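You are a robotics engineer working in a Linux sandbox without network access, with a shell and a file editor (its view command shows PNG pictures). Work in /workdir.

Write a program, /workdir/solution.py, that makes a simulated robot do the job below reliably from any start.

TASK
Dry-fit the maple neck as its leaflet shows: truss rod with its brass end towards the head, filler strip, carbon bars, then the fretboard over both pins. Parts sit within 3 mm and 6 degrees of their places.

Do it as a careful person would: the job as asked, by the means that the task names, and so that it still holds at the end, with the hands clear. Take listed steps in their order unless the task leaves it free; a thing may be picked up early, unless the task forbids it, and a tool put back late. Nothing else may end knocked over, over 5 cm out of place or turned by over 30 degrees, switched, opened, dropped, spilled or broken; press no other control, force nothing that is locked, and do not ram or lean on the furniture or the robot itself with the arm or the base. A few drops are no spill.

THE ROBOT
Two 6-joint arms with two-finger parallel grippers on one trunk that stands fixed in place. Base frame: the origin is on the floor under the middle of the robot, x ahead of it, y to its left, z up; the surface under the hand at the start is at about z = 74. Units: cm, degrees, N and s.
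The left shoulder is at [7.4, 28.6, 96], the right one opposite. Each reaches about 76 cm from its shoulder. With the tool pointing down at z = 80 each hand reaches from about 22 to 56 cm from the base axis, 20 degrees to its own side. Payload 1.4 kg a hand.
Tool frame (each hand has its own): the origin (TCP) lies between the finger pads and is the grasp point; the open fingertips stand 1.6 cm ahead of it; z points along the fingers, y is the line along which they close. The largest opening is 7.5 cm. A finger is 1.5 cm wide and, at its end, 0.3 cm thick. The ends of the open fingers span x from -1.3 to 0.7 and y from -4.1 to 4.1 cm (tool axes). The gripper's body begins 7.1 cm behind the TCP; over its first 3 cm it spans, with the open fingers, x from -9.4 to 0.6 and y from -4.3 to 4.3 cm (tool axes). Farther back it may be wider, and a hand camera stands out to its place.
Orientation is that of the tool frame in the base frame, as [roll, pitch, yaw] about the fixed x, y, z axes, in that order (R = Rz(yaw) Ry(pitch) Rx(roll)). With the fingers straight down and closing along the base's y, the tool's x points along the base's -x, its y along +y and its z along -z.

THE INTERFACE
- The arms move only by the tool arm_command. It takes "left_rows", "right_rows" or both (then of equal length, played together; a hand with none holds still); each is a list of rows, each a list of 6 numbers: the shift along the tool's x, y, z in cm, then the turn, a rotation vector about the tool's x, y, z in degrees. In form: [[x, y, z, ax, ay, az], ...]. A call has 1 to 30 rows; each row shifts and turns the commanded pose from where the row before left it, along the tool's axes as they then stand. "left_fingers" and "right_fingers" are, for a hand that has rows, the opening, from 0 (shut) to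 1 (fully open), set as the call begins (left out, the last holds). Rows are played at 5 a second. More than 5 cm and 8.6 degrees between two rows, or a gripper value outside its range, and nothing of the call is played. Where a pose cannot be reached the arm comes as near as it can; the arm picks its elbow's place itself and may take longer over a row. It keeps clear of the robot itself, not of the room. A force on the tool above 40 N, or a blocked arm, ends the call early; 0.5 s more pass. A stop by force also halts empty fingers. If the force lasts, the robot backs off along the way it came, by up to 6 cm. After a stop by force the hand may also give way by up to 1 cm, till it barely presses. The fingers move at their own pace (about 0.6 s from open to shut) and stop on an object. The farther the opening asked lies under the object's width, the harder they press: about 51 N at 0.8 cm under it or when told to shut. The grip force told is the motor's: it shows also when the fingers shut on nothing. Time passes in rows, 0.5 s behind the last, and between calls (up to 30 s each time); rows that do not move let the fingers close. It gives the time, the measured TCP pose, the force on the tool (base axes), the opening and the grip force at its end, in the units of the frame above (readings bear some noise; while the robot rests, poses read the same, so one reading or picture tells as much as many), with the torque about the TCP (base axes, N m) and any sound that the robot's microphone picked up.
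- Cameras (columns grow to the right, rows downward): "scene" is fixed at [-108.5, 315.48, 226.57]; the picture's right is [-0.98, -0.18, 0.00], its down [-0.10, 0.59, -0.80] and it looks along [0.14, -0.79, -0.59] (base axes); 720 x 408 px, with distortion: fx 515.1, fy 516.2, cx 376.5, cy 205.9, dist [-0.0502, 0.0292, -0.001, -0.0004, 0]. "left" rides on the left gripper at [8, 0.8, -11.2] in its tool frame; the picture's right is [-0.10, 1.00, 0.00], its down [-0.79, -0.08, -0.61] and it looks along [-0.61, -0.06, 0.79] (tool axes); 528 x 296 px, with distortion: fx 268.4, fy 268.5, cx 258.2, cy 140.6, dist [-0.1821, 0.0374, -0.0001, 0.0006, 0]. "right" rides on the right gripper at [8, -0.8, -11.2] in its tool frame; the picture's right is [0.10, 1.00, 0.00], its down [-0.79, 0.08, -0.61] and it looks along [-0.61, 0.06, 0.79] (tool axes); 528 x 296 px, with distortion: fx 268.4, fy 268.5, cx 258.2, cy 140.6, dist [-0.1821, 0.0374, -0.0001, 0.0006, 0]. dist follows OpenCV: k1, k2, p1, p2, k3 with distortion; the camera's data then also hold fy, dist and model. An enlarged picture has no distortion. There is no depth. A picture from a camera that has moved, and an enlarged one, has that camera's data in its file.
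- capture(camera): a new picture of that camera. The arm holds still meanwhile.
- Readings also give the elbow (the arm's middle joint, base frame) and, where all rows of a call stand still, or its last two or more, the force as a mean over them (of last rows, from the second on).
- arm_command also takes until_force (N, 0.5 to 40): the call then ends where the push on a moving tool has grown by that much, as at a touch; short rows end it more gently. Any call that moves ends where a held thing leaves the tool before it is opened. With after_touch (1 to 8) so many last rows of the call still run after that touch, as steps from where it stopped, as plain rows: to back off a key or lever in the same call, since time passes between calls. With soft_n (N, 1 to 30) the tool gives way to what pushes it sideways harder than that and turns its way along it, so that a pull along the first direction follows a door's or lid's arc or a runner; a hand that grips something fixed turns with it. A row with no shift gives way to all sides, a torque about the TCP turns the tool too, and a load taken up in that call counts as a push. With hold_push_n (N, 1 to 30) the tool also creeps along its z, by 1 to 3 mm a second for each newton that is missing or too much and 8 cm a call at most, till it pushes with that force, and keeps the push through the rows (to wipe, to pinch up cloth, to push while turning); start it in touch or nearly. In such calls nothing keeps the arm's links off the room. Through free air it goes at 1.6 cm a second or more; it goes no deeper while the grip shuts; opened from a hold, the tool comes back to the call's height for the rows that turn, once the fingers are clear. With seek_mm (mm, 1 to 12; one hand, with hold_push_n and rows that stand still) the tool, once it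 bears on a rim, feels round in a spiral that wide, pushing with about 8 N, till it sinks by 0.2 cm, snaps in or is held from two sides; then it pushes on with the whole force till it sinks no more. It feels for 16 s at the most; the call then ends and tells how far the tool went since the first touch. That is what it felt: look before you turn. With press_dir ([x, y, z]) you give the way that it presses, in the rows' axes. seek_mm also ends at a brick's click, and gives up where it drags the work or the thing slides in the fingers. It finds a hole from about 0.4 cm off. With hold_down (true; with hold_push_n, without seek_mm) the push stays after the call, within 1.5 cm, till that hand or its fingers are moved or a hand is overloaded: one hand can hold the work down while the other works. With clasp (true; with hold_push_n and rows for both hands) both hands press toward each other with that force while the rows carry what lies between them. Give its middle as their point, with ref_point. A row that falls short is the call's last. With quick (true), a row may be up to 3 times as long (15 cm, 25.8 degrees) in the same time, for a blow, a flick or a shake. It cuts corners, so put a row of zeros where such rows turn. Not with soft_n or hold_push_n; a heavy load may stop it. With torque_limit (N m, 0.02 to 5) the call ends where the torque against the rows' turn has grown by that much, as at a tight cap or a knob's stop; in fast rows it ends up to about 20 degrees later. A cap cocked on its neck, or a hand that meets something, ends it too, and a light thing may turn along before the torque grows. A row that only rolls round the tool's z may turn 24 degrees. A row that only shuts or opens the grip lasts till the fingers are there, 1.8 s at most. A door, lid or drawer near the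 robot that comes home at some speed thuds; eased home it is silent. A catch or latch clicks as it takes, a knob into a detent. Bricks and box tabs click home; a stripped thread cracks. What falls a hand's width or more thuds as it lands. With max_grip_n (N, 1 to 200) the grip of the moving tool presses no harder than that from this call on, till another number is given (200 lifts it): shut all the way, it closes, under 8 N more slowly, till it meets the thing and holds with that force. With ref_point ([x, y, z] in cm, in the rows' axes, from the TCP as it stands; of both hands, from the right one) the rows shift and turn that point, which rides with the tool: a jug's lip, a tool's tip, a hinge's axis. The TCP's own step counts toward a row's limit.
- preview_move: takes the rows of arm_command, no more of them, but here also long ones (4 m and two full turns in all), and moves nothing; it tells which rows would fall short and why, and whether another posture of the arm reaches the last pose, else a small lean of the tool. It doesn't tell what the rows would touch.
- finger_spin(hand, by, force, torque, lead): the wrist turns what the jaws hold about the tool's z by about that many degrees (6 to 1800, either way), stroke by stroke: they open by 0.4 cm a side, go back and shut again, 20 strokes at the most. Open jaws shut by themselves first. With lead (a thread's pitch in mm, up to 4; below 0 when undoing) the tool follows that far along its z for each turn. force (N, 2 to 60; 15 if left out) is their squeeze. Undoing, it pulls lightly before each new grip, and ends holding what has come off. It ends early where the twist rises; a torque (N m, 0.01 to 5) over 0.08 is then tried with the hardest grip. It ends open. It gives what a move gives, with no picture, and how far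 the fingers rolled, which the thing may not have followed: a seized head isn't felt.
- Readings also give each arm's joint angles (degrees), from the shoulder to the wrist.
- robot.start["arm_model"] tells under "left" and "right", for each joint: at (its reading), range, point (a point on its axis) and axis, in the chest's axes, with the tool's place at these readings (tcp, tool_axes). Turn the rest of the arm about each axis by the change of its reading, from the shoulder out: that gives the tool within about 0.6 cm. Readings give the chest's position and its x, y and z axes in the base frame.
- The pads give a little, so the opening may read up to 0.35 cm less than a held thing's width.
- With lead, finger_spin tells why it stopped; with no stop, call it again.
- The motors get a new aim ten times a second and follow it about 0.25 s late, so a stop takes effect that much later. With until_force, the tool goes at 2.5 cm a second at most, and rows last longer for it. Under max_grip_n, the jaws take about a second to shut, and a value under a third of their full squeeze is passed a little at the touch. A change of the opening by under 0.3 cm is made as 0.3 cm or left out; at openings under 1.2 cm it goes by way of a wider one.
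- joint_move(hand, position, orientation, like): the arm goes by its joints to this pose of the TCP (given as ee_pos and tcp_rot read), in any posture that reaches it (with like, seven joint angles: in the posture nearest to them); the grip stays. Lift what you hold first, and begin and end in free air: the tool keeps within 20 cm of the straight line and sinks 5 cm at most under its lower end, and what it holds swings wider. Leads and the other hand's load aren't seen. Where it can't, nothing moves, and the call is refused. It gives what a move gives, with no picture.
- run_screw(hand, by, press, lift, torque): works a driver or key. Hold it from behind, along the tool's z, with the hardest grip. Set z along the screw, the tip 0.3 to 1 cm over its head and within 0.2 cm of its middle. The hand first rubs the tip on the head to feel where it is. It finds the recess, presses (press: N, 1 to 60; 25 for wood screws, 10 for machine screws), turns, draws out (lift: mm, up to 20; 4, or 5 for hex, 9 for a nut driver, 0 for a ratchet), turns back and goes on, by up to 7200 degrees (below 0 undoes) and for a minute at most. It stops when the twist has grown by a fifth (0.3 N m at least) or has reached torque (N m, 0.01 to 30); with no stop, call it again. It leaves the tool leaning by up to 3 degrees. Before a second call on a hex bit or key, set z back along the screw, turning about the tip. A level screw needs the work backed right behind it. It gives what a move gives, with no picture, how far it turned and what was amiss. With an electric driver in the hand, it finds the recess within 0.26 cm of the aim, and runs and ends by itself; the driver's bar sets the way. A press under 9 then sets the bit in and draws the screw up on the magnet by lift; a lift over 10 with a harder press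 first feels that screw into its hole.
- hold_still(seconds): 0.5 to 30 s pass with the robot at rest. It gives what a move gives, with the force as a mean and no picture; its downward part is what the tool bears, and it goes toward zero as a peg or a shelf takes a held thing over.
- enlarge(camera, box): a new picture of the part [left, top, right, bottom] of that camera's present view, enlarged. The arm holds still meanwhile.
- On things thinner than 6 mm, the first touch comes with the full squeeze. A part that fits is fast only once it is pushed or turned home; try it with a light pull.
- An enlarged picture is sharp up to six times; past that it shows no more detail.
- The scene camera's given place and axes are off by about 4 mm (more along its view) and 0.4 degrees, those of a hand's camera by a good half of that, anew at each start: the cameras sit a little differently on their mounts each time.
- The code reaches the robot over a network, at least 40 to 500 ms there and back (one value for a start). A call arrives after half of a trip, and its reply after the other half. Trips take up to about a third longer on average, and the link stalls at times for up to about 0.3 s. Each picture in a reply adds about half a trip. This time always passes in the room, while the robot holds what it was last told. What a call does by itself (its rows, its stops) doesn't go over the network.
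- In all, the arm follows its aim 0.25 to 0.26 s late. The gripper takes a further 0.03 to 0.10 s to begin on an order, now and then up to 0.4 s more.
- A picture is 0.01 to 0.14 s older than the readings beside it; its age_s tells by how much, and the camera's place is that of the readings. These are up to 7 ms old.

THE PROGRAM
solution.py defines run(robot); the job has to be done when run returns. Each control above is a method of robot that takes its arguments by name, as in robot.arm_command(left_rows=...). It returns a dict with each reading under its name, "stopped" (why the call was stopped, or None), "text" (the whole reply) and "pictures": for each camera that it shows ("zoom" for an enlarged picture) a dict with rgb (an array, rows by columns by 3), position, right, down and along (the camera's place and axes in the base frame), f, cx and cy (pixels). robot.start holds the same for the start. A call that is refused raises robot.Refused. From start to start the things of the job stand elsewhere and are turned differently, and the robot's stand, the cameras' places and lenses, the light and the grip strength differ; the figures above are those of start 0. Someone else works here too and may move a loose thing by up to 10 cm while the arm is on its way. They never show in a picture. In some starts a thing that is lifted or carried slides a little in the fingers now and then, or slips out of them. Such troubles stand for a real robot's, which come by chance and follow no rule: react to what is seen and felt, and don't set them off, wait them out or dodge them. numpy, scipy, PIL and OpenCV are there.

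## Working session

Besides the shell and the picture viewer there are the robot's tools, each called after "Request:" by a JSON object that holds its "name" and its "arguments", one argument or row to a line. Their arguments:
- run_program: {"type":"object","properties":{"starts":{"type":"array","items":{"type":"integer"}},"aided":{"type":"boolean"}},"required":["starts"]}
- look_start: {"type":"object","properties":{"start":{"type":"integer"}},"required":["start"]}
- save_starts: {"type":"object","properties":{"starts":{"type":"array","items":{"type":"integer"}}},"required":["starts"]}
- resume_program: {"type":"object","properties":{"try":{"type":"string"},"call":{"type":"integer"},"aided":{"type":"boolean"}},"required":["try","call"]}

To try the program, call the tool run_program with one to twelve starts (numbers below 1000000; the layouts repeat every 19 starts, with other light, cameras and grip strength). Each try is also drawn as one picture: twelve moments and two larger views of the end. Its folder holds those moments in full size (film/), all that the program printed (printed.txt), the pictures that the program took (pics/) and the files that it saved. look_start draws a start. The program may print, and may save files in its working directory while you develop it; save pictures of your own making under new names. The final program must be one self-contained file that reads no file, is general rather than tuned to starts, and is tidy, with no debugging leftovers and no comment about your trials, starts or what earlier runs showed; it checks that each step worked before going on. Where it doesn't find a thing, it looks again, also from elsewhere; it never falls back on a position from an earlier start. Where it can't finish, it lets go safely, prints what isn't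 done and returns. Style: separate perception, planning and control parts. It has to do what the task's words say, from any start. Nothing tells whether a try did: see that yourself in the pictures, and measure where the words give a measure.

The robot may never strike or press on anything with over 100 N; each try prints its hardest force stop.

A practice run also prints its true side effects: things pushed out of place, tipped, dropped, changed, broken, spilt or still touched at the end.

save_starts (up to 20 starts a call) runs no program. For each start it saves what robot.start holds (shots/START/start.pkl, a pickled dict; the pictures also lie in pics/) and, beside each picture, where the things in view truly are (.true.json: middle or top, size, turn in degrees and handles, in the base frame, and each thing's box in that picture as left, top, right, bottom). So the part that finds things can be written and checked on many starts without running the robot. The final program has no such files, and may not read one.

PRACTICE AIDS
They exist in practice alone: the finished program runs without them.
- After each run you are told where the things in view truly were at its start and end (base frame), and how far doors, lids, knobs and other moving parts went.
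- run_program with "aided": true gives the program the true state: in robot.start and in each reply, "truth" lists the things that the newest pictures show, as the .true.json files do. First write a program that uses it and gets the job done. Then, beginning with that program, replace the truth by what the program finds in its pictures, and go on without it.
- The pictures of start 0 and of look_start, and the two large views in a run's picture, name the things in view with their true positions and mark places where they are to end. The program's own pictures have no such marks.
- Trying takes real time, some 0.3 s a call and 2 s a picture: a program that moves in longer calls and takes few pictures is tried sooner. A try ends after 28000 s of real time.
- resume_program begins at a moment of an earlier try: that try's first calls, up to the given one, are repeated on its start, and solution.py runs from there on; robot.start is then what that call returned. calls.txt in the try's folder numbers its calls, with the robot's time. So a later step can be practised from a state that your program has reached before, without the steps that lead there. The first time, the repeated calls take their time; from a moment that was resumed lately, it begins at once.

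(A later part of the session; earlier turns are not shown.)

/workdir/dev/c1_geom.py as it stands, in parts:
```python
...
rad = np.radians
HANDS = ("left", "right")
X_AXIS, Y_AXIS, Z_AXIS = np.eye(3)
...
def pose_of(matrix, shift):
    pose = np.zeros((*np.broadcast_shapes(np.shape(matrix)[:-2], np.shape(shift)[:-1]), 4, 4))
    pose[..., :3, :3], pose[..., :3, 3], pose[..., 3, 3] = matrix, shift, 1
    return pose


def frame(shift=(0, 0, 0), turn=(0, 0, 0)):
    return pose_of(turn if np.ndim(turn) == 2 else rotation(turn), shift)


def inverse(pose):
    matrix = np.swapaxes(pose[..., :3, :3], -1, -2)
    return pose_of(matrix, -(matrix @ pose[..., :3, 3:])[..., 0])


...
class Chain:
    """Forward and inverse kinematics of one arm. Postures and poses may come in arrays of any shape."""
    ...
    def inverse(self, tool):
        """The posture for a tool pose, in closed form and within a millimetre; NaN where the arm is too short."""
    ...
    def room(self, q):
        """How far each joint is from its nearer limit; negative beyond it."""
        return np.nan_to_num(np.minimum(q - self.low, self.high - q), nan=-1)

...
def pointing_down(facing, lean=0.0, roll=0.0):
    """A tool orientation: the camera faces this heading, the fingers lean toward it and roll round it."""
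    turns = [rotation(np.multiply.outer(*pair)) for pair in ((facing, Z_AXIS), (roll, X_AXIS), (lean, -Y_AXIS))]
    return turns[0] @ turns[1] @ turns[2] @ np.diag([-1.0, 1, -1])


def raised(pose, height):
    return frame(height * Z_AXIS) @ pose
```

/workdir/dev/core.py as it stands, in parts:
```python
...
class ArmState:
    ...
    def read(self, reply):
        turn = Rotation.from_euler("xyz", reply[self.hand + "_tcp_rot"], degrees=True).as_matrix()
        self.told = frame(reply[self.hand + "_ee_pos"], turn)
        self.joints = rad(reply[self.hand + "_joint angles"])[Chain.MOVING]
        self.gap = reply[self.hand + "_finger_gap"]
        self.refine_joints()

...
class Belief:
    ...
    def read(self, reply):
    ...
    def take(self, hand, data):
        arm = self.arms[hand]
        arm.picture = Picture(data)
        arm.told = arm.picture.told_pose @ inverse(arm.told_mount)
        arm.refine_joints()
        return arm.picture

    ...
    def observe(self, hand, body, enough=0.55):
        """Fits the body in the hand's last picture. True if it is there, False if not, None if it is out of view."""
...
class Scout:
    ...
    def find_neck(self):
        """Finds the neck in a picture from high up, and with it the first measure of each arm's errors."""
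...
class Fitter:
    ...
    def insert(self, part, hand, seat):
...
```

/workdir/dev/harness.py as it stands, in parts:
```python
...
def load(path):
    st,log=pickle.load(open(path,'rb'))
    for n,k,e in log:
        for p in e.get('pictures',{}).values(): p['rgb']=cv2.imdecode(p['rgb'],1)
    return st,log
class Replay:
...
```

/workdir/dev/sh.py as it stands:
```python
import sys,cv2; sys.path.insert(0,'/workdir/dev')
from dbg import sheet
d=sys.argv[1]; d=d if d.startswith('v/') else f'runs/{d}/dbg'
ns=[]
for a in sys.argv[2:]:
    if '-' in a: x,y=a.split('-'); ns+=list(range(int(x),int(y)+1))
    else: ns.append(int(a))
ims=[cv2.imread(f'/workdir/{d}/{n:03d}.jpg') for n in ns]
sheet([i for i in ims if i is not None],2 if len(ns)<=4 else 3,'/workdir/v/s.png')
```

View /workdir/v/s.png

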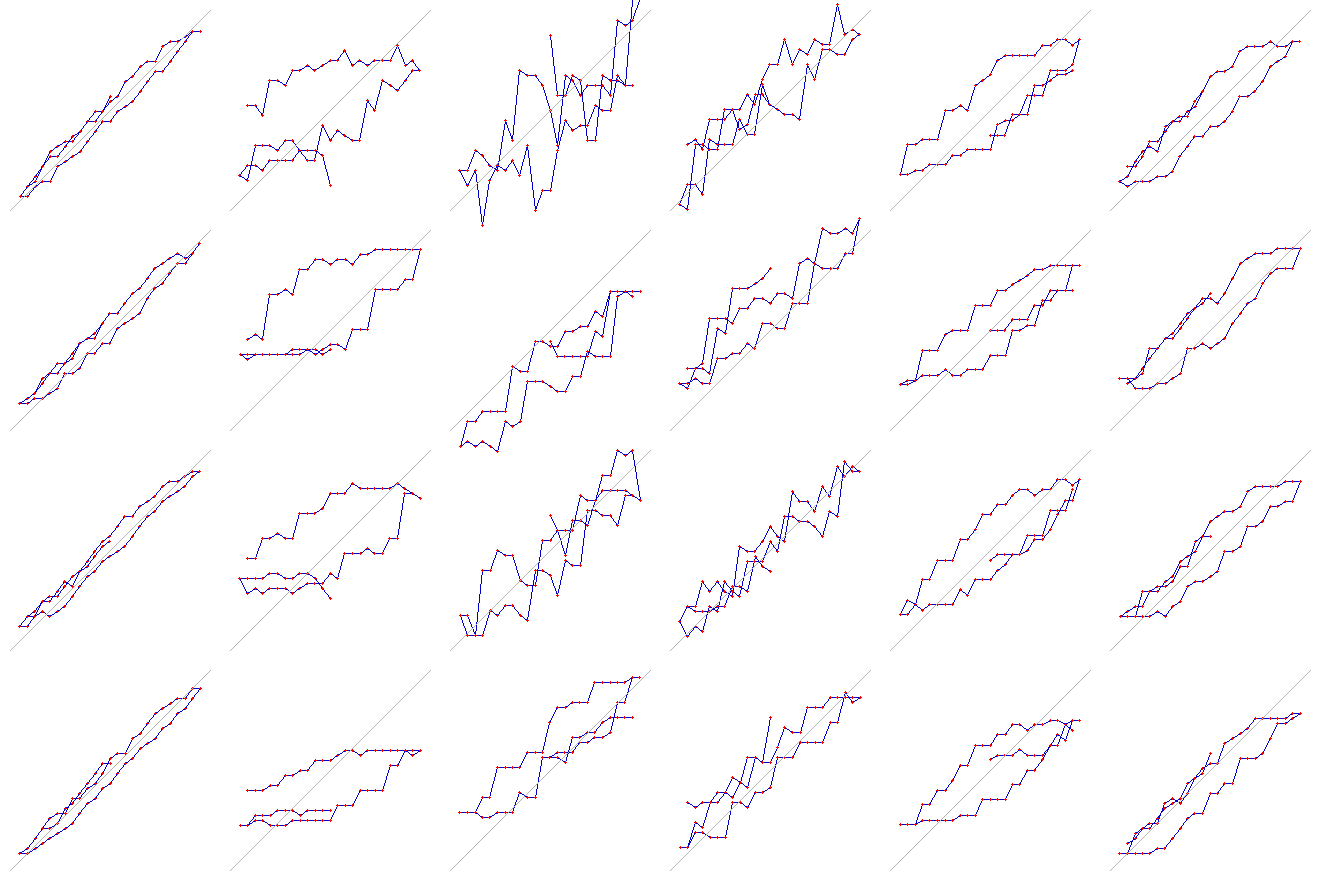

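```bash
cd /workdir && cat > /tmp/c.py <<'E'
exec(open('/workdir/dev/c1_geom.py').read())
import pickle,json,glob
np.set_printoptions(suppress=True,precision=2,linewidth=170)
st=pickle.load(open('shots/0/start.pkl','rb')); C={h:Chain(st,h) for h in HANDS}
for s in range(19):
    b=None
    for f in glob.glob(f'shots/{s}/**/*.true.json',recursive=True):
        d=json.load(open(f)); d=d if isinstance(d,list) else d.get('things',d)
        for t in d:
            if t['name']=='slotted fretboard': b=t
    if b is None: print(s,'none'); continue
    if s==0: print(b)
    p=b.get('middle'); yaw=[v for k,v in b.items() if 'turn' in k][0]
    B=frame((p[0],p[1],75.75),rad(yaw)*Z_AXIS); line=f'{s:2d} {p[:2]} {yaw} '
    for phi in (0,5,10):
        best=(99,)
        for h in HANDS:
            F,L,PS,PH=np.meshgrid([0,np.pi],rad(np.arange(-32,39,2.)),rad(np.arange(-40,41,1.)),rad([-phi,phi]),indexing='ij')
            R=pointing_down(F+PS,L,PH); T=B@pose_of(R,np.array([-0.9,0,-.4])-R@np.array([0.05,0,1.6]))
            ok=np.ones(F.shape,bool)
            for z in (0,3):
                q=C[h].inverse(raised(T,z)); ok&=(C[h].room(q).min(-1)>0)&(q[...,2]>rad(22))
            if ok.any():
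                c=np.where(ok,abs(PS)+.02*abs(L),9); i=np.unravel_index(c.argmin(),c.shape)
                best=min(best,(c[i],h[0],*np.degrees([F[i],L[i],PS[i]]).round().astype(int).tolist()))
        line+=f' | {best[1:]}'
    print(line)
E
python3 /tmp/c.py
```

```text
{'name': 'slotted fretboard', 'centre': [56.1, 0.8, 75.5], 'size': [46.0, 5.9, 0.6], 'yaw': -87.0, 'tilt': 0, 'foot_top_z': [75.2, 75.8], 'box': [198, 159, 335, 198]}Traceback (most recent call last):
  File "/tmp/c.py", line 13, in <module>
    p=b.get('middle'); yaw=[v for k,v in b.items() if 'turn' in k][0]
                           ~~~~~~~~~~~~~~~~~~~~~~~~~~~~~~~~~~~~~~~^^^
IndexError: list index out of range
```

```bash
cd /workdir && sed -i "s/p=b.get('middle'); yaw=.*/p=b['centre']; yaw=b['yaw']/; /if s==0: print(b)/d" /tmp/c.py && python3 /tmp/c.py
```

```text
 0 [56.1, 0.8] -87.0  | ('l', 180, -16, 0) | ('r', 0, -14, 0) | ('r', 0, -6, 0)
 1 [44.4, -41.7] -135.0  | ('r', 0, 0, 0) | ('r', 0, 0, 0) | ('r', 0, 0, 0)
 2 [59.7, -13.9] -92.0  | ('r', 0, -24, 0) | ('r', 0, -2, 0) | ('r', 0, 0, 0)
 3 [59.4, -8.1] -90.0  | ('r', 0, -30, -1) | ('r', 0, -12, 0) | ('r', 0, 0, 0)
 4 [46.4, 25.9] -48.0  | ('l', 0, 0, 0) | ('l', 0, 0, 0) | ('l', 0, 0, 0)
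 5 [65.0, -15.0] -91.0  | ('r', 0, -32, -17) | ('r', 0, -32, -11) | ('r', 0, -26, -6)
 6 [53.3, 23.5] -45.0  | ('l', 0, 0, 0) | ('l', 0, 0, 0) | ('l', 0, 0, 0)
 7 [56.4, 21.9] -45.0  | ('l', 0, 4, 0) | ('l', 0, 0, 0) | ('l', 0, 0, 0)
 8 [65.1, -10.8] -88.0  | ('r', 180, 38, -34) | ('r', 0, -32, -15) | ('r', 0, -32, -9)
 9 [64.7, 0.7] -91.0  | () | () | ('l', 0, 38, 25)
10 [56.1, -12.9] -88.0  | ('r', 0, 0, 0) | ('r', 0, 0, 0) | ('r', 0, 0, 0)
11 [60.6, -7.2] -88.0  | ('r', 0, -30, -7) | ('r', 0, -30, -1) | ('r', 0, -8, 0)
12 [55.8, -10.9] -89.0  | ('r', 0, 0, 0) | ('r', 0, 0, 0) | ('r', 0, 0, 0)
13 [61.4, -9.4] -92.0  | ('r', 0, -30, -5) | ('r', 0, -26, 0) | ('r', 0, -6, 0)
14 [56.1, -4.4] -90.0  | ('r', 0, -12, 0) | ('r', 0, 0, 0) | ('r', 0, 0, 0)
15 [54.6, -18.1] -88.0  | ('r', 0, 0, 0) | ('r', 0, 0, 0) | ('r', 0, 0, 0)
16 [60.1, -13.4] -92.0  | ('r', 0, -30, 0) | ('r', 0, -6, 0) | ('r', 0, 0, 0)
17 [64.7, -0.4] -90.0  | () | () | ('l', 0, 38, 30)
18 [65.9, -14.7] -87.0  | ('r', 180, 38, -36) | ('r', 0, -32, -18) | ('r', 0, -28, -13)
```

```bash
cd /workdir && python3 dev/sh.py 009_start5 19 25 28 29 31 33 40 55 58
```

```text
(no output)
```

View /workdir/v/s.png

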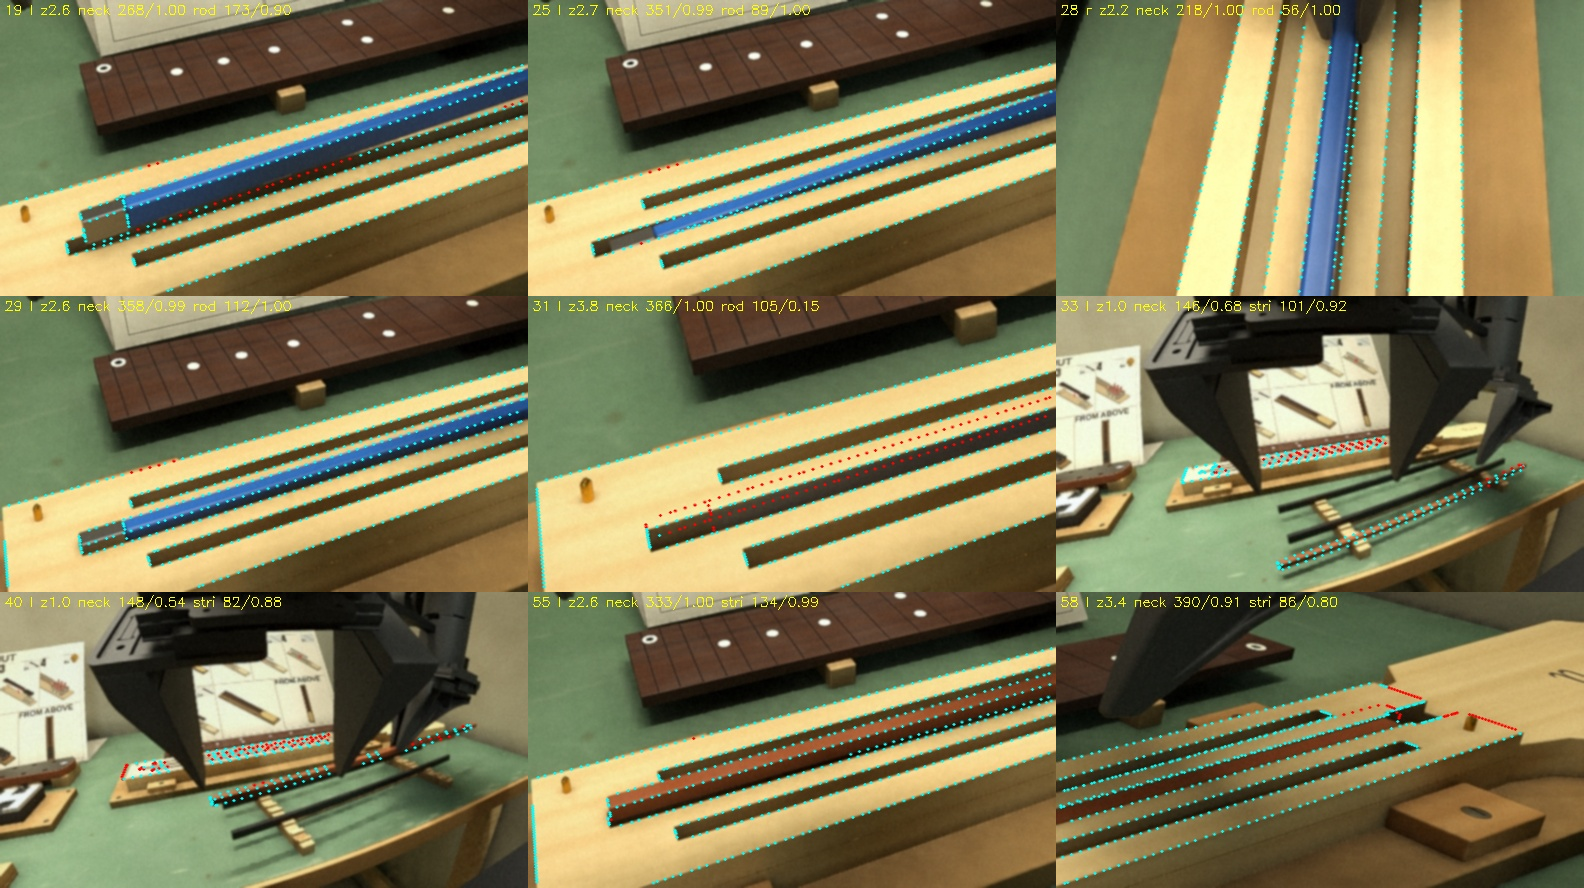

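```bash
cd /workdir && cat > /tmp/c.py <<'E'
exec(open('/workdir/dev/c1_geom.py').read())
import pickle,json,glob
st=pickle.load(open('shots/0/start.pkl','rb')); C={h:Chain(st,h) for h in HANDS}
for s,p,yaw in ((5,(65,-15),-91),(8,(65.1,-10.8),-88),(18,(65.9,-14.7),-87),(17,(64.7,-.4),-90),('17p',(62.4,-.4),-90),(11,(60.6,-7.2),-88)):
  for psi in (0,8):
    B=frame((p[0],p[1],75.75),rad(yaw)*Z_AXIS); line=f'{s} psi{psi} '
    for x0 in (0,4,8,16):
        best=(99,)
        for h in HANDS:
            F,L,PS,PH,X=np.meshgrid([0,np.pi],rad(np.arange(-32,39,2.)),rad([-psi,psi]),rad(np.arange(-30,31,1.)),[-x0,x0],indexing='ij')
            R=pointing_down(F+PS,L,PH); T=B@pose_of(R,np.array([-0.9,0,-.8])+X[...,None]*X_AXIS-R@np.array([0.05,0,1.6]))
            q=C[h].inverse(T); ok=(C[h].room(q).min(-1)>0)&(q[...,2]>rad(24))
            if ok.any():
                c=np.where(ok,abs(PH)+.02*abs(L),9); i=np.unravel_index(c.argmin(),c.shape)
                best=min(best,(c[i],h[0],*np.degrees([F[i],L[i],PH[i]]).round().astype(int).tolist()))
        line+=f' | {best[1:]}'
    print(line)
E
python3 /tmp/c.py
```

```text
5 psi0  | ('r', 180, 34, -13) | ('r', 180, 24, -13) | ('r', 0, 0, 13) | ('r', 0, 0, 13)
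5 psi8  | ('r', 0, -30, 8) | ('r', 180, 38, -8) | ('r', 180, 32, -9) | ('r', 0, -6, 11)
8 psi0  | ('r', 180, 32, -16) | ('r', 180, 30, -15) | ('r', 180, 20, -15) | ('l', 180, -26, -14)
8 psi8  | ('r', 0, -30, 11) | ('r', 0, -26, 11) | ('r', 180, 34, -11) | ('l', 180, -32, -7)
18 psi0  | ('r', 180, 28, -17) | ('r', 180, 18, -17) | ('r', 0, 0, 17) | ('r', 180, 0, -17)
18 psi8  | ('r', 180, 36, -13) | ('r', 180, 36, -13) | ('r', 180, 30, -14) | ('r', 180, -6, -15)
17 psi0  | ('l', 180, -30, -19) | ('l', 180, -22, -17) | ('l', 0, 38, 14) | ('l', 180, -12, -13)
17 psi8  | ('l', 0, 38, 17) | ('l', 180, -32, -10) | ('l', 180, -28, -9) | ('l', 180, -28, -8)
17p psi0  | ('l', 180, -32, -12) | ('l', 180, -28, -10) | ('l', 180, -22, -9) | ('l', 0, 32, 7)
17p psi8  | ('l', 0, 38, 10) | ('l', 180, -32, -3) | ('l', 180, -30, -2) | ('l', 180, -26, -2)
11 psi0  | ('r', 0, -26, 6) | ('r', 0, -28, 5) | ('l', 180, -30, -4) | ('l', 180, -30, 0)
11 psi8  | ('r', 0, -28, 0) | ('r', 0, -24, 0) | ('r', 0, -22, 0) | ('l', 180, -14, 0)
```

```bash
cd /workdir && cp dev/core.py dev/core_old.py && cat > /tmp/d.py <<'E'
import sys; sys.path.insert(0,'/workdir/dev')
from harness import *
st,log=load('runs/009_start5/rec.pkl')
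R=Replay('runs/009_start5/rec.pkl'); f=Fitter(R); f.scout.find_neck(); b=f.belief
Belief.PLAY=rad([.3,.1,.1,.2,.3,.3])
S={h:np.zeros(6) for h in HANDS}; last={h:b.arms[h].joints for h in HANDS}; rows=[]
for n,k,e in log[R.i:]:
    if n=='arm_command':
        h='left' if 'left_rows' in k else 'right'; arm=b.arms[h]; b.read(e)
        q=rad(e[h+'_joint angles'])[Chain.MOVING]; d=np.degrees(q-last[h]); last[h]=q
        S[h]=np.clip(S[h]+d,-.25,.25)
        b.state[arm.play]=0; b.spread[arm.play]=0; b.spread[:,arm.play]=0; b.spread[arm.play,arm.play]=np.diag(Belief.PLAY**2)
        new=True
    else:
        h=k['camera']; arm=b.arms[h]; b.take(h,list(e['pictures'].values())[0] if n=='capture' else e['pictures']['zoom'])
        if b.observe(h,f.neck,.85): rows.append((h,e['clock'],S[h].copy(),np.degrees(b.state[arm.play]),np.degrees(np.sqrt(np.diag(b.spread[arm.play,arm.play]))),np.degrees(last[h][0])))
for h in HANDS:
    r=[x for x in rows if x[0]==h]; r=[x for i,x in enumerate(r) if i+1==len(r) or r[i+1][5]!=x[5] or (r[i+1][2]!=x[2]).any()]
    s=np.array([x[2] for x in r]); p=np.array([x[3] for x in r]); sg=np.array([x[4] for x in r])
    print(h,len(r),'slope',[round(np.polyfit(s[:,j],p[:,j],1)[0],2) for j in range(6)],'std',p.std(0),'sig',sg.mean(0))
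    print(np.array([(x[1],x[5],x[2][0],x[3][0],x[4][0]) for x in r])[:30].T)
E
python3 /tmp/d.py
```

```text
Traceback (most recent call last):
  File "/tmp/d.py", line 16, in <module>
    if b.observe(h,f.neck,.85): rows.append((h,e['clock'],S[h].copy(),np.degrees(b.state[arm.play]),np.degrees(np.sqrt(np.diag(b.spread[arm.play,arm.play]))),np.degrees(last[h][0])))
                                               ~^^^^^^^^^
KeyError: 'clock'
```

```bash
cd /workdir && sed -i "s/rows.append((h,e\['clock'\]/rows.append((h,clk/; s/        new=True/        clk=e['clock']/" /tmp/d.py && python3 /tmp/d.py
```

```text
left 6 slope [np.float64(-0.55), np.float64(-0.08), np.float64(0.04), np.float64(-0.19), np.float64(-0.42), np.float64(-0.49)] std [0.15 0.03 0.02 0.06 0.16 0.14] sig [0.18 0.09 0.09 0.16 0.19 0.19]
[[ 12.4   42.9   72.2  119.8  140.5  178.3 ]
 [ 54.9   53.2   31.    30.9   59.3   32.  ]
 [  0.25  -0.25  -0.25  -0.25   0.25  -0.25]
 [ -0.09   0.16   0.37   0.24   0.02   0.2 ]
 [  0.22   0.2    0.17   0.15   0.22   0.13]]
right 28 slope [np.float64(-0.31), np.float64(-0.06), np.float64(-0.0), np.float64(-0.04), np.float64(-0.09), np.float64(0.18)] std [0.09 0.03 0.02 0.04 0.06 0.07] sig [0.2  0.07 0.09 0.14 0.24 0.21]
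[[ 14.8   33.3   48.7   50.8   52.5   54.3   59.1   61.3   66.    72.2   78.9   95.4   97.5   99.3  101.5  106.5  108.5  113.1  119.8  126.2  153.8  155.9  158.2
  160.4  165.2  167.2  172.   178.3 ]
 [ 10.4    9.7   14.2   13.8   14.    14.2   14.4   15.    14.    14.     7.1   13.8   14.    13.8   14.    13.5   13.8   13.4   13.5    7.3   13.6   13.3   13.6
   13.9   13.9   14.4   13.5   13.5 ]
 [ -0.25  -0.25   0.25  -0.15   0.05   0.25   0.25   0.25  -0.25  -0.25  -0.25   0.25   0.25   0.05   0.25  -0.25   0.05  -0.25  -0.15  -0.25   0.25  -0.05   0.25
    0.25   0.25   0.25  -0.25  -0.15]
 [ -0.04   0.26  -0.     0.12   0.02  -0.07  -0.04  -0.1    0.12   0.04   0.09  -0.06  -0.07   0.07  -0.06   0.11  -0.13   0.09   0.04   0.09  -0.04   0.17  -0.04
   -0.04  -0.05  -0.11   0.06   0.07]
 [  0.23   0.26   0.23   0.21   0.21   0.2    0.2    0.2    0.19   0.18   0.25   0.2    0.19   0.19   0.19   0.19   0.19   0.19   0.2    0.24   0.2    0.19   0.19
    0.19   0.19   0.18   0.18   0.19]]
```

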